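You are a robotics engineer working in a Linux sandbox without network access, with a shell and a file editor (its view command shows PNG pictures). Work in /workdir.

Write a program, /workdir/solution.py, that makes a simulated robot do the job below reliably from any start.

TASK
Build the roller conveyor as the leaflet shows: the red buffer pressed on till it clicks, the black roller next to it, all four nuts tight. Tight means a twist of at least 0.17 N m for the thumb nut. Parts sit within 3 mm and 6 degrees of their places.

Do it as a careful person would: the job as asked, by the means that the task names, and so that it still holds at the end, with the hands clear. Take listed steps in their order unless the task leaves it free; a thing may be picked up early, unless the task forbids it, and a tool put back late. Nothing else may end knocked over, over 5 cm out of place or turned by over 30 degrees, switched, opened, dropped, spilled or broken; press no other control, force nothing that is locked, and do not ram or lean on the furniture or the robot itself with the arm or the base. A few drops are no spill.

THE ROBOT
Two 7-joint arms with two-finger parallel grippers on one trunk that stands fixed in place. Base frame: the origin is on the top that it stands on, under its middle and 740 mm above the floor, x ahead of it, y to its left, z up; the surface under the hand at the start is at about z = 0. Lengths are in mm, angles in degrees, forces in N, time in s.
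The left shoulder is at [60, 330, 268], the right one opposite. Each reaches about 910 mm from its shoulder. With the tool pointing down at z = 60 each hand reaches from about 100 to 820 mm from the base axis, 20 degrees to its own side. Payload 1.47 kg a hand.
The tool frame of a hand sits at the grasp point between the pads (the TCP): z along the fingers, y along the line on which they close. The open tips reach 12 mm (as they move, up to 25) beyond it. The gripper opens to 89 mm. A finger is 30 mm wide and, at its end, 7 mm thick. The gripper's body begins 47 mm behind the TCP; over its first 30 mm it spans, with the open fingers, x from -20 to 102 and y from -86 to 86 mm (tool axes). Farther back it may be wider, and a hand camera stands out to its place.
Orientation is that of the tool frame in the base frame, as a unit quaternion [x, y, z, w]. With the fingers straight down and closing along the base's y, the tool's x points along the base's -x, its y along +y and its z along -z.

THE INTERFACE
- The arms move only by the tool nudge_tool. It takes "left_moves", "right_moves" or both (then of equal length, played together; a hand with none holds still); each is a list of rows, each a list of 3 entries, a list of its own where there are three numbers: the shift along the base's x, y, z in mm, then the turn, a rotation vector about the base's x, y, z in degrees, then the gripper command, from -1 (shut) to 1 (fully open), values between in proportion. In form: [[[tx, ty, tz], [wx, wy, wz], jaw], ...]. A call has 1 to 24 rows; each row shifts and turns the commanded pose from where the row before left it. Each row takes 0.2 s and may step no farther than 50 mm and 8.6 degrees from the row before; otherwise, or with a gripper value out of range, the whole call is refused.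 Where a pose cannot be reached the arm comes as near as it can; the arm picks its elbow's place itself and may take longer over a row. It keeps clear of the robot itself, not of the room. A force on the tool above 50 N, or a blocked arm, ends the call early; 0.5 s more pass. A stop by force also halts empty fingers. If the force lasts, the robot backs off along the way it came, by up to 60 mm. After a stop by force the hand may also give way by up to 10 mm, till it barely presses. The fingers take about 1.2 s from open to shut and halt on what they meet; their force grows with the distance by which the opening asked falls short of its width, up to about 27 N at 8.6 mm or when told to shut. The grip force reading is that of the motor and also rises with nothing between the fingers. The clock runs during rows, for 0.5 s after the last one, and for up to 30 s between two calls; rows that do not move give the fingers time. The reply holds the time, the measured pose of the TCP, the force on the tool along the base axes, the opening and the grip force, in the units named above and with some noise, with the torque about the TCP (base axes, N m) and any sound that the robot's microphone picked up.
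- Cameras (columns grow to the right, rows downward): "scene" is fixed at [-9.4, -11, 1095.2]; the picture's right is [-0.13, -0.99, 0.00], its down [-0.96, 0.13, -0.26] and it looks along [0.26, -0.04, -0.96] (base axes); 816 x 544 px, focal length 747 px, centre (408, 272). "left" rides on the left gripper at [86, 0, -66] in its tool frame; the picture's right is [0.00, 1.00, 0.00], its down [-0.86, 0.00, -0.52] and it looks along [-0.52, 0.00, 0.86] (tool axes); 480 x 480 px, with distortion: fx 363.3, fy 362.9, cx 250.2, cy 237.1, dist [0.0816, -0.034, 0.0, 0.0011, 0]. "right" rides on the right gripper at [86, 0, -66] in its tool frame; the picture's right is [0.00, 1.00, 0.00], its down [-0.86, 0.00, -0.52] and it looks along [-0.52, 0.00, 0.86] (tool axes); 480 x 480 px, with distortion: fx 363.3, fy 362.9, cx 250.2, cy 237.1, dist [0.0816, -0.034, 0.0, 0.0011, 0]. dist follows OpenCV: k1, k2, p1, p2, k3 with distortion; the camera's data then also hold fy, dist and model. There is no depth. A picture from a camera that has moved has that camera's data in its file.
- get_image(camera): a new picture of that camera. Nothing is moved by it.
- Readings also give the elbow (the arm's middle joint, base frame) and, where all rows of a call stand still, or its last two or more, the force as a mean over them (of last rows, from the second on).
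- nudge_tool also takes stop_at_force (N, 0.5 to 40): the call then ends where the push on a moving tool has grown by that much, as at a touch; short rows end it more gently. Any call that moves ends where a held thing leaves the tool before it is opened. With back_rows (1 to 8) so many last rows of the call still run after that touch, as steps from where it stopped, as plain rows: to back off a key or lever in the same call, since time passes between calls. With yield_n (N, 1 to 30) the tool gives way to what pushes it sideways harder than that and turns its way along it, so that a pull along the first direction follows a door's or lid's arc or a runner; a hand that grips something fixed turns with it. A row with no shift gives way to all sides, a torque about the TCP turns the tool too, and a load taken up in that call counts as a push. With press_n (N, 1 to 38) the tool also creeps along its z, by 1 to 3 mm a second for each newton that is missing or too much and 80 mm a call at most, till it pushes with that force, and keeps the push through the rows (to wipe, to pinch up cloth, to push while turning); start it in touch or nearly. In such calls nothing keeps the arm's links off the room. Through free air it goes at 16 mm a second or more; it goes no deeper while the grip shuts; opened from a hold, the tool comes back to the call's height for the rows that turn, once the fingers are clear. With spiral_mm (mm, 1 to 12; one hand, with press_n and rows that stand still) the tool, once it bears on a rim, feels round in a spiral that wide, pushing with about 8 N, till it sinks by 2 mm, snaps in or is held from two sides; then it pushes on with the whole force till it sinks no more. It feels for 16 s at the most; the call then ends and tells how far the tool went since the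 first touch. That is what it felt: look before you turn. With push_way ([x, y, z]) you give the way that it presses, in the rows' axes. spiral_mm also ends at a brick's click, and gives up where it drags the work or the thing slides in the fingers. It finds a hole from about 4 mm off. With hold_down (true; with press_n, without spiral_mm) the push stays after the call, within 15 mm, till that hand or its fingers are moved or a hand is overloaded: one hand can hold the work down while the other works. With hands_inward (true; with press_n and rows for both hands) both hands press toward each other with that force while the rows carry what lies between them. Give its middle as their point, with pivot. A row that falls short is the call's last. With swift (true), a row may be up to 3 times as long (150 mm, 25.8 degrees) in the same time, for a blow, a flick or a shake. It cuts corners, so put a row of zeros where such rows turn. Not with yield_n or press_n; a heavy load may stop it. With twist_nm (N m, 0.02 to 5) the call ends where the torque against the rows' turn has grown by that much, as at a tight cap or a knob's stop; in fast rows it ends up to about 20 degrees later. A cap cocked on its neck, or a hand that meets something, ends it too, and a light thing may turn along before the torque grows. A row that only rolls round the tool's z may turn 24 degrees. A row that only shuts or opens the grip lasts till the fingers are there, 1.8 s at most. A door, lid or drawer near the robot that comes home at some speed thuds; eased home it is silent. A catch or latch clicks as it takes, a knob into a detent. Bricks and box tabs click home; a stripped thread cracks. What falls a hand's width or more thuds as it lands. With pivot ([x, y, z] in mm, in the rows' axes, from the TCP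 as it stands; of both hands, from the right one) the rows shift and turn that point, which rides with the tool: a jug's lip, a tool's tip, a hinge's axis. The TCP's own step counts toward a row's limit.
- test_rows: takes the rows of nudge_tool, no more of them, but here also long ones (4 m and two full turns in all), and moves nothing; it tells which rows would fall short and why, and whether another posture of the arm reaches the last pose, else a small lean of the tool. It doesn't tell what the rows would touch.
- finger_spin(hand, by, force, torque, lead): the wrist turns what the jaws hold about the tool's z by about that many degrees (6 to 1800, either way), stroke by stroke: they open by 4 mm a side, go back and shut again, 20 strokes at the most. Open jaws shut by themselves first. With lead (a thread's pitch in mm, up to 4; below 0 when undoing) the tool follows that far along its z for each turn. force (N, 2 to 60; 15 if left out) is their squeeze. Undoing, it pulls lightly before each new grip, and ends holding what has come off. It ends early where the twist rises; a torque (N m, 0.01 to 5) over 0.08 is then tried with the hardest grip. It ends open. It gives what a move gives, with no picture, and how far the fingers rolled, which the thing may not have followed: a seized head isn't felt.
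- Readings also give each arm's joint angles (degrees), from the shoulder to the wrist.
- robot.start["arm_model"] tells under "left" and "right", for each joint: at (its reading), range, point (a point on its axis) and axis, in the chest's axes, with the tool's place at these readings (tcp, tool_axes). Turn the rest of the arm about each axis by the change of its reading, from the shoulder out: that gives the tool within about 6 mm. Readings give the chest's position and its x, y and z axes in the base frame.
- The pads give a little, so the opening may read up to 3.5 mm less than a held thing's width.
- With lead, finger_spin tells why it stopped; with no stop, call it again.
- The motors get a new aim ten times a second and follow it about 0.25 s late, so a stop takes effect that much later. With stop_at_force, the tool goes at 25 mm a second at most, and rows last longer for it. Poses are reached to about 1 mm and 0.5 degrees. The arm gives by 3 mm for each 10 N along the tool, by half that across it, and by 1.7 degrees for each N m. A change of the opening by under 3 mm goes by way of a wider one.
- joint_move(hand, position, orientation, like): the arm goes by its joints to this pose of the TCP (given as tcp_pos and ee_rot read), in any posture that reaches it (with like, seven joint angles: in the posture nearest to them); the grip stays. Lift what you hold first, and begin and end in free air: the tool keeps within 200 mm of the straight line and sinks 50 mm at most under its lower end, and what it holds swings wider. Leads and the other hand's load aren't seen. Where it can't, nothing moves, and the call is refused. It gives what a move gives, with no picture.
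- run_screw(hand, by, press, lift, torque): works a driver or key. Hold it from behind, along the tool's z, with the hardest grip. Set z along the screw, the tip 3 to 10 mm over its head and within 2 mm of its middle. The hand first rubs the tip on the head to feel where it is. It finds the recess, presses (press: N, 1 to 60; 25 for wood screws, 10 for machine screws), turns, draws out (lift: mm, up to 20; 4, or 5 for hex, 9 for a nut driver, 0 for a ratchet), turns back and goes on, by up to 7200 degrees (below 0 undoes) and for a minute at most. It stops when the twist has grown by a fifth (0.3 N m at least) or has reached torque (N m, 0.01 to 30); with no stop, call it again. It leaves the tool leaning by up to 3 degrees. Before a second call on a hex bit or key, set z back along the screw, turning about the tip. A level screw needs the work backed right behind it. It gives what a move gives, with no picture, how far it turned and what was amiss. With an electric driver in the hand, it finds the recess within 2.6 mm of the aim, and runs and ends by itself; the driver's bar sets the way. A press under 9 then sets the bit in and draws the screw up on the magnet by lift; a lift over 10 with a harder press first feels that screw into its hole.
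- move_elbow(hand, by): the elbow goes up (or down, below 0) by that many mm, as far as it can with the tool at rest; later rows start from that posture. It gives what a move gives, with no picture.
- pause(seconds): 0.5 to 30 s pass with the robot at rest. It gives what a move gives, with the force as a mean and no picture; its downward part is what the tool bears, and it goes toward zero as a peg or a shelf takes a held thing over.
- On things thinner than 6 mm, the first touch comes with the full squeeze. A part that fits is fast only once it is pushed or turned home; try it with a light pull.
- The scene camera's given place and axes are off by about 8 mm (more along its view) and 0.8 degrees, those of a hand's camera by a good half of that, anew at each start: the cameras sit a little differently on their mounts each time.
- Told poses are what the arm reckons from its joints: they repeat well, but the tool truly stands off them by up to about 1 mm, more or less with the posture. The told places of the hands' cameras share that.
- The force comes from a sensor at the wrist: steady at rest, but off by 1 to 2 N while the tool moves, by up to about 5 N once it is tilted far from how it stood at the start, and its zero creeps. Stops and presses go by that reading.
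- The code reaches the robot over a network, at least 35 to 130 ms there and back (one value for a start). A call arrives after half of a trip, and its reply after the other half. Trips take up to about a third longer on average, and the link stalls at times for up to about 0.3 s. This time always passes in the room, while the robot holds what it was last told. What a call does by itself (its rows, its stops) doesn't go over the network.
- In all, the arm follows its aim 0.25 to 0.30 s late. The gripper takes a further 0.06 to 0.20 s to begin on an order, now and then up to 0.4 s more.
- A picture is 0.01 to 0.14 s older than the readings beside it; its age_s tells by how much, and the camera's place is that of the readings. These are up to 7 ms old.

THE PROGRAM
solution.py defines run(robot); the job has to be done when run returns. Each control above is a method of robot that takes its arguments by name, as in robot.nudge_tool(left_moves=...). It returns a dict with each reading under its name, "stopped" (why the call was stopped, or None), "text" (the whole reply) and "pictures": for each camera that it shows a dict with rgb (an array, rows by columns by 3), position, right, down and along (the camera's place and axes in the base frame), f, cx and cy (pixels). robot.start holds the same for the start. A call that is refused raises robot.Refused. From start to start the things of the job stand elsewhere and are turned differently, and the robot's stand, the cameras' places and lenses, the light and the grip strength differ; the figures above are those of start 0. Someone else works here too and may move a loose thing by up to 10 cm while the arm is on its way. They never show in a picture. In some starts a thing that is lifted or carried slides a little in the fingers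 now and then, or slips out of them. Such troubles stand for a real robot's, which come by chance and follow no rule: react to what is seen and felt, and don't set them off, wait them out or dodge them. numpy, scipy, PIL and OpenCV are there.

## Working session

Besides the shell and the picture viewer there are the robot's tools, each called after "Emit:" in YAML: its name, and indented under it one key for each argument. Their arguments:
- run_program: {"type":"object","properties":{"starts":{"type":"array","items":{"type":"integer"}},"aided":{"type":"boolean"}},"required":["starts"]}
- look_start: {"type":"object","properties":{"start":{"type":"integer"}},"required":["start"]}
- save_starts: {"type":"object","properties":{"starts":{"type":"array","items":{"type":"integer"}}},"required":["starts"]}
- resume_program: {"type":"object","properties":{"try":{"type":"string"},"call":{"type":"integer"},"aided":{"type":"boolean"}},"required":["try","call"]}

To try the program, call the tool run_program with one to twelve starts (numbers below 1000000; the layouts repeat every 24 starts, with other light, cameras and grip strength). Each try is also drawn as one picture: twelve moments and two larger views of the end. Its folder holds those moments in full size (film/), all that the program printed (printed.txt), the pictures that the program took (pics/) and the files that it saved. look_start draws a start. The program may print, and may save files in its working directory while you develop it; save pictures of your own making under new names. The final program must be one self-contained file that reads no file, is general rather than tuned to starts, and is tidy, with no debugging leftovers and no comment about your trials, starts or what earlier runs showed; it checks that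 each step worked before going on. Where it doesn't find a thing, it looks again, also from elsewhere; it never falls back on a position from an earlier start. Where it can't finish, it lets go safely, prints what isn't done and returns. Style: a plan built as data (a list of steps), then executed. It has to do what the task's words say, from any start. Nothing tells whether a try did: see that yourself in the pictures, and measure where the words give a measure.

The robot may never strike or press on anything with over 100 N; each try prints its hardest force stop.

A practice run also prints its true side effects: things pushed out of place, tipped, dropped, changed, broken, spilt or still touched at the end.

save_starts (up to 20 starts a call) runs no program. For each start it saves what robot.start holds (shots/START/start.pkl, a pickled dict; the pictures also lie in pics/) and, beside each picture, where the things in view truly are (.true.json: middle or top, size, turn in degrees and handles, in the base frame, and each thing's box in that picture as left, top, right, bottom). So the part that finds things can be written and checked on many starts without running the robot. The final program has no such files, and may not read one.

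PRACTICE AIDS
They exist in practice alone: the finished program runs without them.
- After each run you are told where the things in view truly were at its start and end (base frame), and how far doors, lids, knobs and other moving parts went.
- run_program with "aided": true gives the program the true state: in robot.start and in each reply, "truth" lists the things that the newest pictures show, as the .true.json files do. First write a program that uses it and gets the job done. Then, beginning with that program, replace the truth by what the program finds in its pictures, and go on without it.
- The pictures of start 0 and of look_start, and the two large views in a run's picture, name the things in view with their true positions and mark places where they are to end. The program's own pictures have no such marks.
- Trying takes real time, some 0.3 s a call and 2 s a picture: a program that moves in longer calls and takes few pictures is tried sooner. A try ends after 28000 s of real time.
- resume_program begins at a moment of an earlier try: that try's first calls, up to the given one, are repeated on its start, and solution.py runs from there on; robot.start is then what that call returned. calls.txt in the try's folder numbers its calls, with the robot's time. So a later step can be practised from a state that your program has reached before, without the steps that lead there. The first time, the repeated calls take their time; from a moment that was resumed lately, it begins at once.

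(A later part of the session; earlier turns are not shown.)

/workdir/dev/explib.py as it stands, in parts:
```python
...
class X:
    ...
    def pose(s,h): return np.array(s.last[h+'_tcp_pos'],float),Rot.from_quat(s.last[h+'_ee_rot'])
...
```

```bash
cd /workdir && cat > dev/o.sh <<'E'
#!/bin/bash
# o.sh run firststep laststep : the log of these steps, without survey lines
awk -v a=$2 -v b=$3 '/^== /{s=$2} s>=a&&s<=b' /workdir/runs/$1/out.txt | grep -v -E "${4:-seek|pockets}" | sed -E 's/ +/ /g; s/array//g; s/stopped in row//; s/; the commanded pose.*//' | cut -c1-190
E
chmod +x dev/o.sh; dev/o.sh 017_start37 9 13 xxx
```

```text
== 9 side rail 2 of 2 call 125 clock 238.8 wall 353
 grasp ('side rail', ([471.28, -77.18, 29. , -88.93]), 0.0)
 v31 refit side rail [ 471.45 -117.39 11. 91.03] d [-0.6 -0.2] [0.84 0.89 0.92]
 hold [471.4 -77.3 28. -89.03] 16.0 [0. 0. 0.1]
 v32 held [-40.13 -0. 16.89] -> [-40.3 0.21 16.89] [-0. -0.27 0.09] [0.6 0.86 0.54] 16.0
 lower False off [-0.6 0.32 2.32] -0.17 F [-0.1 0. -1.5] goal [255.8 85.48 66.08 -89.83]
 v33 held [-40.3 0.21 16.89] -> [-40.48 0.3 19.85] [-0. 0.84 -0.05] [0.87 0.85 0.55] 16.0
 lower True off [ 0.36 0.36 -0.55] -0.12 F [ 0. -2.6 6.8] goal [255.74 85.94 68.45 -89.88]
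 v34 refit side rail [256.39 45.5 49. 90.02] d [0.3 0.2] [0.79 0.91 0.94]
== 10 steel roller 1 of 5 call 154 clock 284.5 wall 422
 grasp ('steel roller', ([ 257.13, -218.73, 35. , 164.37]), 0.0)
 v35 refit steel roller [ 257.2 -217.98 18. 164.44] d [0.1 0.8] [0.58 0.84 1. ]
 hold [ 257. -217.6 33.6 164.6] 19.2 [-0.2 0.1 0.2]
 v36 held [ 0.33 0. 15.6 ] -> [ 0.07 0.31 15.6 ] [0. 0.32 0.04] [0.68 0.82 1. ] 19.2
 lower True off [0.28 0.66 0.2 ] -0.12 F [-0.7 -1.2 5.2] goal [ 302.02 135.64 69.6 -179.88]
 v37 refit steel roller [ 301.94 136.06 54. -179.97] d [-0.1 0.7] [0.61 0.93 1. ]
== 11 steel roller 2 of 5 call 174 clock 316.9 wall 468
 grasp ('steel roller', ([ 268.44, -178.29, 35. , 164.37]), 0.0)
 v38 refit steel roller [ 268.44 -177.13 18. 164.45] d [-0. 1.2] [0.57 0.88 1. ]
 hold [ 268.3 -177.7 33.8 164.37] 19.2 [ 0. 0.3 -0.1]
 STOP 181  1 (right hand): the held thing left the tool
!!! steel roller 2 of 5: the right arm was stopped ( 1 (right hand): the held thing left the tool
 seek leaflet [39, 40, 41] [[507.3, 247.0, 0.0, -89.9]] missing 0
 pockets [('thumb n', 244, 272), ('thumb n', 222, 319), ('thumb n', 199, 366), ('red buf', 268, 342), ('thumb n', 246, 389)]
 seek peg board [39, 40, 41] [[268.5, 341.8, 0.0, 25.9]] missing 0
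 pockets [('steel r', 212, -381), ('steel r', 223, -340), ('steel r', 234, -300), ('black r', 246, -259), ('steel r', 268, -178)]
 seek roller cradle [39, 40, 41] [[239.9, -279.6, 0.0, 74.4]] missing 0
 seek side rail [39, 40, 41] [] missing 0
 seek guide bar [39, 40, 41] [[470.5, 178.6, 7.0, 92.3], [415.9, 271.7, 7.0, 93.8]] missing 0
 grasp ('steel roller', ([ 268.19, -178.5 , 35. , 164.36]), 0.0)
 v42 refit steel roller [ 268.41 -177.07 18. 164.65] d [0.2 1.4] [0.65 0.86 1. ]
 hold [ 268.6 -176.8 35.6 164.71] 19.2 [-0.5 -2. 1.6]
 v43 held [-0.12 0. 17.6 ] -> [-0.24 0.32 17.6 ] [0. 0.05 0.08] [0.64 0.84 1. ] 19.2
 lower True off [0.49 0.35 0.2 ] -0.05 F [ 0. -0.4 0.3] goal [ 302.31 99.65 71.6 -179.84]
 v44 refit steel roller [ 302.4 99.58 54. -179.9 ] d [0.4 0.3] [0.59 0.89 1. ]
== 12 steel roller 3 of 5 call 204 clock 372.7 wall 547
 grasp None
 way out [40. 0. 0.]
 grasp None
 grasp ('black roller', ([ 245.55, -259.39, 35. , 164.36]), 0.0)
 v45 refit black roller [ 245.7 -258.38 18. 164.4 ] d [0.2 1. ] [0.69 0.86 1. ]
 hold [ 246.3 -258.4 35.1 164.13] 19.2 [-0.1 -0.2 0.1]
 v46 refit roller cradle [ 246.38 -277.85 0. 73.44] d [1.2 1.6] [0.51 0.77 1. ]
!!! steel roller 3 of 5: the roller cradle didn't slide as it should
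 seek leaflet [47, 48, 49] [[507.3, 247.0, 0.0, -89.9]] missing 0
 pockets [('thumb n', 245, 272), ('thumb n', 222, 319), ('thumb n', 199, 366), ('red buf', 269, 342), ('thumb n', 246, 389)]
 seek peg board [47, 48, 49] [[268.8, 341.9, 0.0, 25.9]] missing 0
 pockets [('steel r', 216, -380), ('steel r', 228, -339), ('steel r', 240, -299), ('black r', 252, -259)]
 seek roller cradle [47, 48, 49] [[246.4, -279.0, 0.0, 73.4]] missing 0
 seek side rail [47, 48, 49] [] missing 0
 seek guide bar [47, 48, 49] [[471.0, 178.8, 7.0, 92.3], [416.3, 271.9, 7.0, 93.9]] missing 0
 grasp ('steel roller', ([ 240.36, -299.16, 35. , 163.44]), 0.0)
 v50 refit steel roller [ 239.65 -298.48 18. 163.39] d [-0.7 0.7] [0.56 0.84 1. ]
 hold [ 239.5 -298.7 34.7 163.45] 19.2 [-0.1 0. 0.1]
 v51 held [ 0.12 0. 16.7 ] -> [ 0.4 0.28 16.7 ] [-0. 0.26 0.03] [0.64 0.83 1. ] 19.2
 lower True off [0.52 0.19 0.4 ] -0.11 F [-0.3 -0.1 0.3] goal [ 301.78 63.61 70.7 -179.89]
 v52 refit steel roller [ 302.31 63.81 54. -179.83] d [0.2 0.5] [0.6 0.9 1. ]
== 13 steel roller 4 of 5 call 239 clock 434.5 wall 631
 grasp None
 way out [30. 0. 0.]
 grasp ('black roller', ([ 252.33, -258.91, 35. , 163.44]), 0.0)
 v53 refit black roller [ 251.25 -258.22 18. 164.02] d [-1.1 0.7] [0.8 0.86 1. ]
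 hold [ 251.3 -258.2 35. 163.79] 19.2 [-0.1 0.6 0.2]
 v54 refit roller cradle [ 271.54 -277.85 0. 72.83] d [-4.7 1.6] [0.41 0.82 1. ]
 grasp ('steel roller', ([ 240.55, -378.18, 35. , 162.83]), 0.0)
 v55 refit steel roller [ 240.01 -377.92 18. 163.04] d [-0.5 0.3] [0.2 0.79 1. ]
!!! steel roller 4 of 5: the steel roller isn't where it was
 seek leaflet [56, 57, 58] [[507.3, 247.0, 0.0, -89.9]] missing 0
 pockets [('thumb n', 245, 272), ('thumb n', 222, 319), ('thumb n', 199, 366), ('red buf', 269, 342), ('thumb n', 246, 389)]
 seek peg board [56, 57, 58] [[268.8, 341.9, 0.0, 25.9]] missing 0
 pockets [('steel r', 240, -379), ('steel r', 253, -339), ('black r', 278, -258)]
 seek roller cradle [56, 57, 58] [[271.3, -278.3, 0.0, 72.9]] missing 0
 seek side rail [56, 57, 58] [] missing 0
 seek guide bar [56, 57, 58] [[470.7, 178.7, 7.0, 92.3], [416.1, 271.8, 7.0, 93.8]] missing 0
 grasp ('steel roller', ([ 240.37, -378.68, 35. , 162.86]), 0.0)
 v59 refit steel roller [ 240.06 -378.1 18. 163.05] d [-0.3 0.6] [0.17 0.8 1. ]
!!! steel roller 4 of 5: the steel roller isn't where it was
 seek leaflet [60, 61, 62] [[507.3, 247.0, 0.0, -89.9]] missing 0
 pockets [('thumb n', 245, 272), ('thumb n', 222, 319), ('thumb n', 199, 366), ('red buf', 269, 342), ('thumb n', 246, 389)]
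 seek peg board [60, 61, 62] [[268.7, 341.8, 0.0, 25.9]] missing 0
 pockets [('steel r', 240, -379), ('steel r', 252, -339), ('black r', 277, -259)]
 seek roller cradle [60, 61, 62] [[271.0, -278.6, 0.0, 72.8]] missing 0
 seek side rail [60, 61, 62] [] missing 0
 seek guide bar [60, 61, 62] [[470.7, 178.6, 7.0, 92.3], [416.1, 271.7, 7.0, 93.8]] missing 0
 grasp ('steel roller', ([ 240.08, -378.91, 35. , 162.85]), 0.0)
 v63 refit steel roller [ 239.8 -377.88 18. 162.97] d [-0.3 1. ] [0.2 0.81 1. ]
!!! steel roller 4 of 5: the steel roller isn't where it was
 seek leaflet [64, 65, 66] [[507.3, 247.0, 0.0, -89.9]] missing 0
 pockets [('thumb n', 245, 272), ('thumb n', 222, 319), ('thumb n', 199, 366), ('red buf', 269, 342), ('thumb n', 246, 388)]
 seek peg board [64, 65, 66] [[268.7, 341.7, 0.0, 25.9]] missing 0
 pockets [('steel r', 240, -379), ('steel r', 253, -339), ('black r', 277, -258)]
 seek roller cradle [64, 65, 66] [[271.2, -278.5, 0.0, 72.9]] missing 0
 seek side rail [64, 65, 66] [] missing 0
 seek guide bar [64, 65, 66] [[470.6, 178.5, 7.0, 92.3], [416.0, 271.6, 7.0, 93.9]] missing 0
 grasp ('steel roller', ([ 240.22, -378.83, 35. , 162.86]), 0.0)
 v67 refit steel roller [ 240.36 -378.07 18. 163.11] d [0.1 0.8] [0.29 0.82 1. ]
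 hold [ 240.5 -377.6 35.7 163.21] 19.2 [ 0.4 -0.1 0.4]
 v68 held [ 0.11 0. 17.7 ] -> [-0.74 0.28 17.7 ] [ 0. -0.37 0.05] [0.2 0.82 1. ] 19.2
 lower True off [ 0.32 -0.31 0.6 ] -0.02 F [ 0. -0.1 1. ] goal [ 302.78 27.61 71.7 -179.87]
 v69 refit steel roller [301.03 27.3 54. 180. ] d [-1.1 -0. ] [0.65 0.88 1. ]
```

```bash
cd /workdir && dev/o.sh 017_start37 14 29 
```

```text
== 14 steel roller 5 of 5 call 297 clock 542.0 wall 774
 grasp ('steel roller', ([ 252.6 , -338.7 , 35. , 162.86]), 0.0)
 v70 refit steel roller [ 251.65 -337.54 18. 162.55] d [-0.9 1.2] [0.73 0.82 1. ]
 hold [ 251. -338. 34.8 162.39] 19.2 [0.3 0.5 0.2]
 v71 held [ 0.41 0. 16.8 ] -> [ 0.43 0.29 16.8 ] [-0. -0.14 -0.03] [0.71 0.8 1. ] 19.2
 lower True off [ 0.67 0.49 -0.1 ] 0.06 F [-0.1 -0.1 0.5] goal [ 301.73 -8.39 70.8 -179.95]
 v72 refit steel roller [ 302.32 -8.38 54. -179.54] d [0.1 0.3] [0.7 0.88 1. ]
== 15 roller cradle back in its place call 312 clock 566.3 wall 805
 grasp ('black roller', ([ 277.36, -258.43, 35. , 162.86]), 0.0)
 v73 refit black roller [ 278.02 -257.97 18. 163.55] d [0.7 0.5] [0.27 0.85 1. ]
 hold [ 278.3 -258. 35. 163.32] 19.2 [0.4 0.6 0. ]
 v74 refit roller cradle [ 243.04 -280.67 0. 73.46] d [ 6. -2.] [0.43 0.93 1. ]
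== 16 black roller 1 of 1 call 322 clock 582.9 wall 824
 grasp ('black roller', ([ 249.67, -260.07, 35. , 164.16]), 0.0)
 v75 refit black roller [ 250.41 -260.35 18. 163.49] d [ 0.7 -0.3] [0.3 0.77 1. ]
 hold [ 250.8 -260.4 34.8 163.56] 19.2 [ 0.1 0.6 -0.1]
 v76 held [-0.32 0. 16.8 ] -> [-6.46 0.2 20.06] [-0. -4.35 -0.13] [0.39 0.79 1. ] 19.2
 lower True off [-0.07 0.08 0.91] 0.05 F [-0.1 0.1 0.6] goal [307.17 -44.48 74.49 179.96]
 v77 refit black roller [ 303.39 -44.73 54. -179.89] d [ 1.1 -0.1] [0.66 0.86 1. ]
== 17 red buffer 1 of 1 call 340 clock 610.2 wall 861
 grasp ('red buffer', ([268.68, 341.7 , 42. , 115.92]), 0.0)
 v78 refit red buffer [268.01 341.25 25. 26.07] d [-0.7 -0.4] [0.77 0.96 1. ]
 hold [267.7 341.5 42.1 115.99] 22.0 [ 0.7 -0.3 0.7]
 v79 held [ 0.34 -0. 17.1 ] -> [-0.02 0.08 17.1 ] [-0. 0.12 -0. ] [0.57 0.91 1. ] 22.0
 HEARD snap
 lower True off [0.71 0.06 0.7 ] -0.21 F [ 0.6 0.9 -1.1] goal [302.19 -77.36 83.1 105. ]
 v80 refit red buffer [302.18 -77. 66. 21.84] d [0.1 0.3] [0.39 0.96 1. ]
== 18 red buffer pressed till it clicks call 357 clock 640.3 wall 901
== 19 guide bar 1 of 2 call 357 clock 640.3 wall 901
 grasp ('guide bar', ([418.74, 231.68, 30.5 , 93.86]), 0.0)
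 v81 refit guide bar [415.47 271.15 7. 93.7 ] d [-0.6 -0.4] [0.94 0.98 0.97]
 hold [417.7 230.9 31.3 93.89] 16.0 [ 0.8 -0.3 0.1]
 v82 held [-40.31 0. 24.29] -> [-40.61 -0.01 24.29] [ 0. -0.31 0.14] [0.53 0.73 0.6 ] 16.0
 lower True off [ 0.01 -0.39 -0.21] 0.02 F [0. 0.1 0.5] goal [348.19 4.19 91.51 90.14]
 v83 refit guide bar [347.78 44.93 67. 90.11] d [-0.3 0.3] [0.39 0.75 0.97]
== 20 guide bar 2 of 2 call 372 clock 663.9 wall 939
 grasp ('guide bar', ([472.24, 138.56, 30.5 , 92.29]), 0.0)
 v84 refit guide bar [469.91 178.04 7. 92.18] d [-0.7 -0.5] [0.94 0.96 0.97]
 hold [471.5 138.4 30.5 92.27] 16.0 [ 0.5 -0.7 0.1]
 v85 held [-39.8 0. 23.28] -> [-39.8 0.01 23.28] [-0. -0.38 0.1 ] [0.4 0.84 0.6 ] 16.0
 lower True off [-0.28 -0.63 -0.04] 0.06 F [0.1 0. 1.6] goal [256.18 5.03 90.54 90.11]
 v86 refit guide bar [255.55 44.21 67. 90.07] d [-0.6 -0.5] [0.3 0.72 0.97]
== 21 thumb nut 1 on its stud call 391 clock 692.9 wall 985
 grasp ('thumb nut', ([244.64, 272.2 , 36.5 , 115.92]), 0.0)
 v87 refit thumb nut [243.73 271.92 17. 27.95] d [-0.9 -0.3] [0.73 0.7 1. ]
 hold [243.8 272.2 36.2 117.74] 24.0 [ 0.5 -0.3 0.4]
 v88 held [ 0.15 -0. 19.2 ] -> [ 0.21 0.06 19.2 ] [-0. -0.04 -0. ] [0.61 0.79 1. ] 24.0
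 lower True off [-0.04 0.31 0. ] 0.15 F [ 0.2 -1.4 -1. ] goal [348.04 162.89 107.2 120. ]
 v89 refit thumb nut [348.1 162.64 88. 30. ] d [ 0. -0.] [0.58 0.76 1. ]
== 22 thumb nut 1 tight call 405 clock 715.3 wall 1021
 STOP 433  4 (left hand): the torque grew by the amount asked
 STOP 435 the twist at the wrist rose to the torque asked for
== 23 thumb nut 2 on its stud call 437 clock 816.6 wall 1205
 grasp ('thumb nut', ([245.95, 388.47, 36.5 , 115.92]), 0.0)
 v90 refit thumb nut [245.34 388.25 17. 30.08] d [-0.6 -0.2] [0.56 0.64 1. ]
 hold [245.2 388.8 36. 120. ] 24.0 [ 0.5 -0.5 0.5]
 v91 held [ 0.53 -0. 19. ] -> [ 0.7 0.07 19. ] [ 0. 0.19 -0. ] [0.65 0.83 1. ] 24.0
 lower True off [0.55 0.04 0.5 ] 0.1 F [ 0.9 -0.1 0.6] goal [347.85 -72.74 107. 120. ]
 v92 refit thumb nut [348.25 -72.79 88. 30. ] d [0.1 0.5] [0.3 0.88 1. ]
== 24 thumb nut 2 tight call 454 clock 844.8 wall 1245
!!! thumb nut 2 tight: the left arm was stopped (out of reach)
!!! thumb nut 2 tight: the left arm was stopped (out of reach)
!!! thumb nut 2 tight: the left arm was stopped (out of reach)
 STOP 506  5 (left hand): the torque grew by the amount asked
 STOP 508 the twist at the wrist rose to the torque asked for
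== 25 thumb nut 3 on its stud call 510 clock 990.6 wall 1460
 grasp None
 way out [50. 0. 0.]
 grasp ('peg board', ([293.08, 352.61, 33. , 115.72]), 0.0)
 v100 refit peg board [267.94 341.26 0. 25.77] d [-1.7 -0.1] [0.9 0.96 0.86]
 hold [291.9 352.7 33.1 115.73] 56.8 [ 0.5 -0.1 0.7]
 v101 refit peg board [318.58 341.34 0. 25.54] d [ 1.3 -0. ] [0.98 0.95 1. ]
 grasp ('thumb nut', ([273.36, 319.01, 36.5 , 115.49]), 0.0)
 v102 refit thumb nut [271.35 319.06 17. 27.13] d [-2. 0.1] [0.74 0.69 1. ]
 hold [271.8 319. 36.2 116.97] 24.0 [0.3 0. 0.6]
 v103 held [-0.2 -0. 19.2] -> [-0.54 0.1 19.2 ] [-0. -0.1 0. ] [0.69 0.74 1. ] 24.0
 lower True off [ 0.07 0.12 -0. ] -0.1 F [ 0. -0.6 -1.1] goal [256.43 162.28 107.2 120. ]
 v104 refit thumb nut [255.99 162.77 88. 30. ] d [-0.1 0.1] [0.61 0.68 1. ]
== 26 thumb nut 3 tight call 535 clock 1034.5 wall 1524
 STOP 563  3 (left hand): the torque grew by the amount asked
 STOP 565 the twist at the wrist rose to the torque asked for
== 27 thumb nut 4 on its stud call 567 clock 1139.8 wall 1712
 grasp ('thumb nut', ([250.98, 365.95, 36.5 , 115.49]), 0.0)
 v105 refit thumb nut [248.78 365.91 17. 28.03] d [-2.2 -0. ] [0.65 0.63 1. ]
 hold [248.5 365.7 36.9 117.9] 24.0 [ 1. -0.2 0.4]
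 v106 held [ 0.04 -0. 19.9 ] -> [-0.3 0.06 19.9 ] [ 0. 0.15 -0. ] [0.59 0.74 1. ] 24.0
 lower True off [ 0.38 0.31 -0.5 ] 0.1 F [0.8 0.2 0.4] goal [256.32 -73.61 107.9 120. ]
 v107 refit thumb nut [256.57 -73.58 88. 29.98] d [ 0.5 -0.2] [0.37 0.74 1. ]
== 28 thumb nut 4 tight call 580 clock 1162.0 wall 1745
 STOP 608  9 (left hand): the torque grew by the amount asked
 STOP 610 the twist at the wrist rose to the torque asked for
== 29 peg board back in its place call 612 clock 1264.6 wall 1926
 grasp ('peg board', ([295.12, 330.13, 33. , 115.54]), 0.0)
 v108 refit peg board [318.48 341.79 0. 25.66] d [-0.1 0.5] [0.66 0.97 0.91]
 hold [295.3 330.4 33.9 115.73] 56.8 [0.5 0.1 1. ]
 v109 refit peg board [269.58 341.22 0. 25.57] d [-0.4 -0.8] [0.98 1. 1. ]
!!! The conveyor is built.
END clock 1287.7 wall 1953
```

```bash
cd /workdir && wc -l src/*.py && ls runs dev
```

```text
  140 src/a_geometry.py
  235 src/b_vision.py
  244 src/c_shapes.py
  138 src/d_finding.py
  139 src/e_arm.py
  409 src/f_handling.py
   70 src/g_plan.py
 1375 total
dev:
ba.py
ba2.py
build.sh
cal_004_start0_left.npy
cal_004_start0_right.npy
cal_004_start3_left.npy
config.txt
core0.py
core1.py
dv.py
e1.py
e2.py
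e3.py
e4.py
e5.py
e6.py
e7.py
ex.py
explib.py
grid.py
lay.py
ld.py
m1.py
m2.py
main.py
mont.py
mounts.pkl
o.sh
reach.py
rec.py
sh.py
t1.py
t2.py
t3.py
t4.py
t5.py
t6.py
tr.py

runs:
003_start0
004_start0
004_start3
004_start5
005_start0
006_start0
007_start0
008_start7
009_start21
010_start21
011_start21
012_start21
013_start21
014_start21
015_start1
015_start10
015_start11
015_start13
015_start17
015_start18
015_start2
015_start23
015_start4
015_start6
015_start7
015_start8
016_start18
016_start7
017_start26
017_start31
017_start34
017_start37
017_start42
017_start44
```

```bash
cd /workdir && cat src/a_geometry.py src/b_vision.py
```

```text
"""Builds the roller conveyor that the leaflet shows, with two arms and their hand cameras.

Lengths are in mm, angles in degrees and forces in N. Poses are 4 x 4 matrices.
"""
import math
import re
from dataclasses import dataclass
from typing import Callable, NamedTuple

import cv2
import numpy as np
from scipy import ndimage
from scipy.spatial import KDTree
from scipy.spatial.transform import Rotation


# ---------------------------------------------------------------------------------------------
# Poses
# ---------------------------------------------------------------------------------------------

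def frame(position=(0, 0, 0), turn=(0, 0, 0)):
    """The pose with this position and this rotation vector."""
    pose = np.eye(4)
    pose[:3, :3] = cv2.Rodrigues(np.radians(np.asarray(turn, float)))[0]
    pose[:3, 3] = position
    return pose


def level(x, y, z, yaw=0.0):
    return frame((x, y, z), (0, 0, yaw))


def shifted(pose, shift):
    return frame(shift) @ pose


def nudged(pose, shift, turn):
    """A pose shifted, and turned about its own origin, both in base axes."""
    return frame(pose[:3, 3] + shift, turn) @ shifted(pose, -pose[:3, 3])


def raised(pose, height):
    return shifted(pose, (0, 0, height))


def at_height(pose, height):
    return raised(pose, height - pose[2, 3])


def inverse(pose):
    return np.linalg.inv(pose)


def apply(pose, points):
    return np.asarray(points, float) @ pose[:3, :3].T + pose[:3, 3]


def turn_between(start, end):
    """The rotation vector, in base axes, that turns one pose into the other."""
    return Rotation.from_matrix(end[:3, :3] @ start[:3, :3].T).as_rotvec(degrees=True)


def yaw_of(pose):
    """The heading of a pose's x axis, read from its y axis so that a lean doesn't matter."""
    return math.degrees(math.atan2(-pose[0, 1], pose[1, 1]))


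def wrapped(angle, period=360.0):
    return (angle + period / 2) % period - period / 2


def distance(a, b):
    """The distance between two poses as seen from above."""
    return float(np.linalg.norm(a[:2, 3] - b[:2, 3]))


def unit(vectors):
    vectors = np.asarray(vectors, float)
    return vectors / np.maximum(np.linalg.norm(vectors, axis=-1, keepdims=True), 1e-9)


def tool_pose(position, yaw, lean=0.0):
    """The tool pointing down. At yaw 0 its camera looks ahead; a lean lifts the camera's side."""
    return frame(position, (0, 0, yaw)) @ frame(turn=(0, 180 + lean, 0))


# ---------------------------------------------------------------------------------------------
# The gripper
# ---------------------------------------------------------------------------------------------

FULL_OPENING = 89.0
TIP_REACH = 24.5
CAMERA_TILT = 31.15
CAMERA_ON_TOOL = frame((86.4, 0, -66), (0, 0, 90)) @ frame(turn=(-CAMERA_TILT, 0, 0))
# A finger with its links, as slabs: half width, thickness, and from where to where behind the tip.
FINGER = ((15, 7, 0, 6.5), (15, 14.5, 6.5, 40), (17, 21, 40, 47), (19, 27, 47, 52), (19, 34, 52, 57),
          (19, 41, 57, 60), (19, 47, 60, 63), (19, 53, 63, 100))
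PALM_AND_WRIST = (((-24, -46, -200), (30, 46, -46)), ((-42, -50, -300), (42, 50, -77)),
                  ((0, -20, -100), (102, 20, -47)))


def overhead(x, y, height, yaw):
    """The tool's pose at which its camera looks straight down from a point."""
    tool = tool_pose((0, 0, 0), yaw, CAMERA_TILT)
    return shifted(tool, (x, y, height) - (tool @ CAMERA_ON_TOOL)[:3, 3])


def tip_reach(opening):
    """How far the finger tips, which swing on links, reach beyond the TCP."""
    return TIP_REACH - 55 + math.sqrt(55 ** 2 - (opening / 2 - 9) ** 2)


def finger_boxes(opening):
    """Boxes (lowest corner, highest corner) in the tool frame that enclose both fingers."""
    inner, tip = opening / 2, tip_reach(opening)
    boxes = []
    for half_width, thickness, start, end in FINGER:
        boxes.append(((-half_width, inner, tip - end), (half_width, inner + thickness, tip - start)))
        boxes.append(((-half_width, -inner - thickness, tip - end), (half_width, -inner, tip - start)))
    return np.array(boxes, float)


def hand_boxes(opening):
    return np.vstack([finger_boxes(opening), PALM_AND_WRIST])


def clearance(tool, opening, obstacles):
    """The least distance from the hand, on its way down to a pose, to the table and to obstacle points."""
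    boxes = hand_boxes(opening)
    corners = np.array([[box[i][0], box[j][1], box[k][2]] for box in boxes for i, j, k in np.ndindex(2, 2, 2)])
    least = apply(tool, corners)[:, 2].min()
    near = obstacles[np.linalg.norm(obstacles[:, :2] - tool[:2, 3], axis=1) < 230]
    points = apply(inverse(tool), near)
    for low, high in boxes:
        outside = np.maximum(np.maximum(low - points, points - high), 0)
        outside[:, 2] *= points[:, 2] > high[2]
        least = min(least, np.linalg.norm(outside, axis=1).min(initial=99))
    return float(least)


# ---------------------------------------------------------------------------------------------
# Pictures
# ---------------------------------------------------------------------------------------------

def sample(image, pixels):
    pixels = np.asarray(pixels, np.float32)
    rows = pixels.reshape(len(pixels), -1, 2)
    values = cv2.remap(image, rows[..., 0], rows[..., 1], cv2.INTER_CUBIC, borderMode=cv2.BORDER_REPLICATE)
    return values.reshape(pixels.shape[:-1] + image.shape[2:])


def balanced(rgb):
    """The picture scaled so that its grey areas, mostly the table top, read 1 in each channel."""
    rgb = np.asarray(rgb, np.float32)
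    pixels = cv2.blur(rgb, (5, 5))[::4, ::4].reshape(-1, 3)
    grey = pixels[(np.ptp(pixels, axis=1) < 0.25 * pixels.max(1)) & (pixels.max(1) > 45)]
    return rgb / np.median(grey if len(grey) > 200 else pixels + 1, axis=0)


def hsv(rgb):
    return cv2.cvtColor(np.maximum(rgb, 0).reshape(-1, 1, 3), cv2.COLOR_RGB2HSV).reshape(rgb.shape)


class View:
    """A hand camera's picture, with the tool's pose and the camera's place on the tool."""

    def __init__(self, picture, tcp, opening, mount):
        self.rgb = balanced(picture["rgb"])
        self.opening = opening
        self.focal = np.array([picture["f"], picture.get("fy", picture["f"])])
        self.centre = np.array([picture["cx"], picture["cy"]])
        self.distortion = np.array(picture.get("dist", np.zeros(5)), float)
        axes = Rotation.from_matrix(np.array([picture[k] for k in ("right", "down", "along")]).T)
        self.tool = frame(tcp)
        self.tool[:3, :3] = axes.as_matrix() @ CAMERA_ON_TOOL[:3, :3].T
        self.remount(mount)

    def remount(self, mount):
        self.camera = self.tool @ mount
        self.eye = self.camera[:3, 3]

    def project(self, points):
        local = (np.asarray(points, float) - self.eye) @ self.camera[:3, :3]
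        depth = np.maximum(local[..., 2], 1e-3)
        x, y = local[..., 0] / depth, local[..., 1] / depth
        k1, k2, p1, p2, k3 = self.distortion
        r2 = np.minimum(x * x + y * y, 1.5)
        x, y = np.clip(x, -9, 9), np.clip(y, -9, 9)
        radial = 1 + r2 * (k1 + r2 * (k2 + r2 * k3))
        return np.stack([x * radial + 2 * p1 * x * y + p2 * (r2 + 2 * x * x),
                         y * radial + p1 * (r2 + 2 * y * y) + 2 * p2 * x * y], -1) * self.focal + self.centre

    def shows(self, points):
        """Which points lie inside the picture and not behind a finger."""
        pixels = self.project(points)
        visible = ((pixels > 3) & (pixels < np.array(self.rgb.shape[1::-1]) - 4)).all(-1)
        to_tool = inverse(self.tool)
        eye = apply(to_tool, self.eye)
        rays = apply(to_tool, points) - eye + 1e-9
        for low, high in finger_boxes(self.opening):
            a, b = (low - eye) / rays, (high - eye) / rays
            enter, leave = np.minimum(a, b).max(-1), np.maximum(a, b).min(-1)
            visible &= (enter > leave) | (enter > 1) | (leave < 0)
        return visible


WORK_AREA = ((40.0, -640.0), (600.0, 640.0))


class TopView:
    """What a view shows of a level plane over the work area: rows go along x, columns along y."""

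    def __init__(self, view, height, step):
        (x0, y0), (x1, y1) = WORK_AREA
        reach = 1.7 * (view.eye[2] - height)
        self.step = step
        self.corner = np.maximum([x0, y0], view.eye[:2] - reach)
        end = np.maximum(np.minimum([x1, y1], view.eye[:2] + reach), self.corner + 20 * step)
        x, y = np.meshgrid(*(np.arange(a, b, step) for a, b in zip(self.corner, end)), indexing="ij")
        points = np.stack([x, y, np.full_like(x, height)], -1)
        pixels_a_step = step * view.focal[0] / (view.eye[2] - height)
        self.rgb = sample(cv2.GaussianBlur(view.rgb, (0, 0), max(0.4 * pixels_a_step, 0.6)), view.project(points))
        self.shown = cv2.resize(view.shows(points[::3, ::3]).astype(np.float32), x.shape[::-1])

    def edge_directions(self):
        """For each cell, the cosine and sine of twice the direction of its edge, faded where that is faint."""
        dx, dy = (cv2.Sobel(self.rgb, -1, i, 1 - i, scale=1 / 8) for i in (0, 1))
        xx, yy, xy = ((a * b).mean(2) for a, b in ((dx, dx), (dy, dy), (dx, dy)))
        weight = cv2.erode(self.shown, np.ones((3, 3))) / (xx + yy + 0.03 ** 2)
        return (xx - yy) * weight, 2 * xy * weight

    def stamp(self, points, values):
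        """A kernel that holds values at points, which are given relative to its middle."""
        half = math.ceil(np.abs(points[:, :2]).max() / self.step)
        kernel = np.zeros((2 * half + 1, 2 * half + 1), np.float32)
        np.add.at(kernel, tuple(np.round(points[:, :2] / self.step).astype(int).T + half), values)
        return kernel

    def gather(self, image, points, values=1.0):
        """For each cell, the weighted mean of an image at points round it."""
        return cv2.filter2D(image, -1, self.stamp(points, values / len(points)), borderType=cv2.BORDER_CONSTANT)

    def peaks(self, response, least, apart):
        """The cells where a response has a local peak, the highest first."""
        highest = ndimage.maximum_filter(response, int(2 * apart / self.step) | 1)
        cells = np.argwhere((response >= highest) & (response > least))
        return sorted(map(tuple, cells), key=lambda cell: -response[cell])


# ---------------------------------------------------------------------------------------------
# Fitting an outline to a picture
# ---------------------------------------------------------------------------------------------

# How the colour inside an edge differs from the one outside it, as weights of red, green and blue.
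LIGHTER, DARKER = (0.33, 0.33, 0.33), (-0.33, -0.33, -0.33)
BLUER, REDDER, YELLOWER, BROWNER = (-0.7, 0, 0.7), (0.5, -0.8, 0), (0.35, 0.35, -0.7), (0.6, 0, -0.6)
DIFFERENT = (0, 0, 0)
LEAST_CONTRAST = 0.025


class Edges(NamedTuple):
    """Points on the outline of a thing, in its own frame."""
    points: np.ndarray
    along: np.ndarray
    outward: np.ndarray
    contrast: np.ndarray


def joined(pieces):
    return Edges(*(np.vstack(column) for column in zip(*pieces)))


def moved(pose, edges):
    turn = pose[:3, :3].T
    return Edges(apply(pose, edges.points), edges.along @ turn, edges.outward @ turn, edges.contrast)


def line(start, end, outward, contrast, spacing=2.0, margin=1.5):
    start, end = np.asarray(start, float), np.asarray(end, float)
    length = np.linalg.norm(end - start)
    steps = np.linspace(margin, length - margin, max(2, round((length - 2 * margin) / spacing) + 1))
    along = unit(end - start)
    return Edges(start + steps[:, None] * along,
                 *(np.tile(np.asarray(v, float), (len(steps), 1)) for v in (along, outward, contrast)))


def arc(centre, radius, contrast, middle=0.0, span=360.0, spacing=1.2):
    """Part of a circle round the z axis, which spans so many degrees about a heading."""
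    count = max(4, round(math.radians(span) * radius / spacing))
    angles = np.radians(middle + span * ((np.arange(count) + 0.5) / count - 0.5))
    outward = np.stack([np.cos(angles), np.sin(angles), 0 * angles], 1)
    return Edges(np.asarray(centre) + radius * outward, np.cross((0, 0, 1), outward), outward,
                 np.tile(np.asarray(contrast, float), (count, 1)))


class Matches(NamedTuple):
    """Outline points, each with the nearest fitting edge in the picture."""
    points: np.ndarray
    pixels: np.ndarray
    normals: np.ndarray
    lengthwise: np.ndarray
    found: np.ndarray

    def misses(self, view, pose):
        misses = ((view.project(apply(pose, self.points)) - self.pixels) * self.normals).sum(1)
        return np.where(self.found, misses, 99.0)

    def quality(self, view, pose):
        """The share of points that lie on an edge: of the lengthwise or of the others, whichever is less."""
        close = np.abs(self.misses(view, pose)) < 1.2
        return min(close[group].sum() / (group.sum() + 2) for group in (self.lengthwise, ~self.lengthwise))


def match_edges(view, pose, outline, reach):
    """Searches across the outline, so many pixels either way, for the strongest edge."""
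    own = outline(apply(inverse(pose), view.eye))
    own = Edges(*(column[view.shows(apply(pose, own.points))] for column in own))
    if len(own.points) < 12:
        return None
    edges = moved(pose, own)
    pixels = view.project(edges.points)
    along = unit(view.project(edges.points + 0.1 * edges.along) - pixels)
    normals = along[:, ::-1] * (1, -1)
    outward = view.project(edges.points + 0.1 * edges.outward) - pixels
    normals *= np.where((normals * outward).sum(1) < 0, -1, 1)[:, None]

    steps = np.arange(-reach - 2, reach + 2.1, 0.5)
    across = pixels[:, None] + normals[:, None] * steps[:, None]
    profile = sum(sample(view.rgb, across + side * along[:, None]) for side in (-1.2, 0, 1.2)) / 3
    slope = -2 * ndimage.gaussian_filter1d(profile, 1.6, axis=1, order=1, mode="nearest")
    strength = np.where(edges.contrast.any(1)[:, None], (slope * edges.contrast[:, None]).sum(2),
                        np.linalg.norm(slope, axis=2) * 0.5)
    peak = (strength[:, 3:-3] >= strength[:, 2:-4]) & (strength[:, 3:-3] >= strength[:, 4:-2])
    preferred = strength[:, 3:-3] * peak / (1 + (steps[3:-3] / reach) ** 2)
    best = preferred.argmax(1) + 3
    before, at, after = (strength[np.arange(len(best)), best + k] for k in (-1, 0, 1))
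    found = (preferred.max(1) > 0) & (at > LEAST_CONTRAST)
    offset = steps[best] + 0.25 * (before - after) / np.minimum(before - 2 * at + after, -1e-9)
    pixels = pixels + normals * np.where(found, offset, 0)[:, None]
    return Matches(own.points, pixels, normals, np.abs(own.along[:, 0]) > 0.7, found)


def solve(misses, values, spread, noise):
    """Robust least squares. Each value is drawn to zero as befits its spread; a spread of 0 fixes it."""
    values, spread = np.array(values, float), np.asarray(spread, float)
    free = np.flatnonzero(spread)
    for _ in range(3):
        now = misses(values)
        slopes = np.stack([(misses(values + 1e-3 * np.eye(len(values))[i]) - now) / 1e-3 for i in free], 1)
        weights = 1 / (noise ** 2 + now ** 2) / (1 + (now / (3 * noise)) ** 2)
        pull = spread[free] ** -2.0
        values[free] -= np.linalg.solve(slopes.T @ (slopes * weights[:, None]) + np.diag(pull),
                                        slopes.T @ (weights * now) + pull * values[free])
    return values


class Fit(NamedTuple):
    pose: np.ndarray
    quality: float


def fit(view, guess, outline, spread, reaches=(6, 3, 2), axes=np.eye(4)):
    """Shifts and turns a guess, along and about some axes, till its outline lies on the picture's edges."""
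    def posed(change):
        return nudged(guess, axes[:3, :3] @ change[:3], axes[:3, :3] @ change[3:])

    change = np.zeros(6)
    for reach in reaches:
        matches = match_edges(view, posed(change), outline, reach)
        if matches is None:
            return Fit(guess, 0.0)
        change = solve(lambda c: matches.misses(view, posed(c)), change, spread, max(reach / 4, 0.4))
    return Fit(posed(change), matches.quality(view, posed(change)))
```

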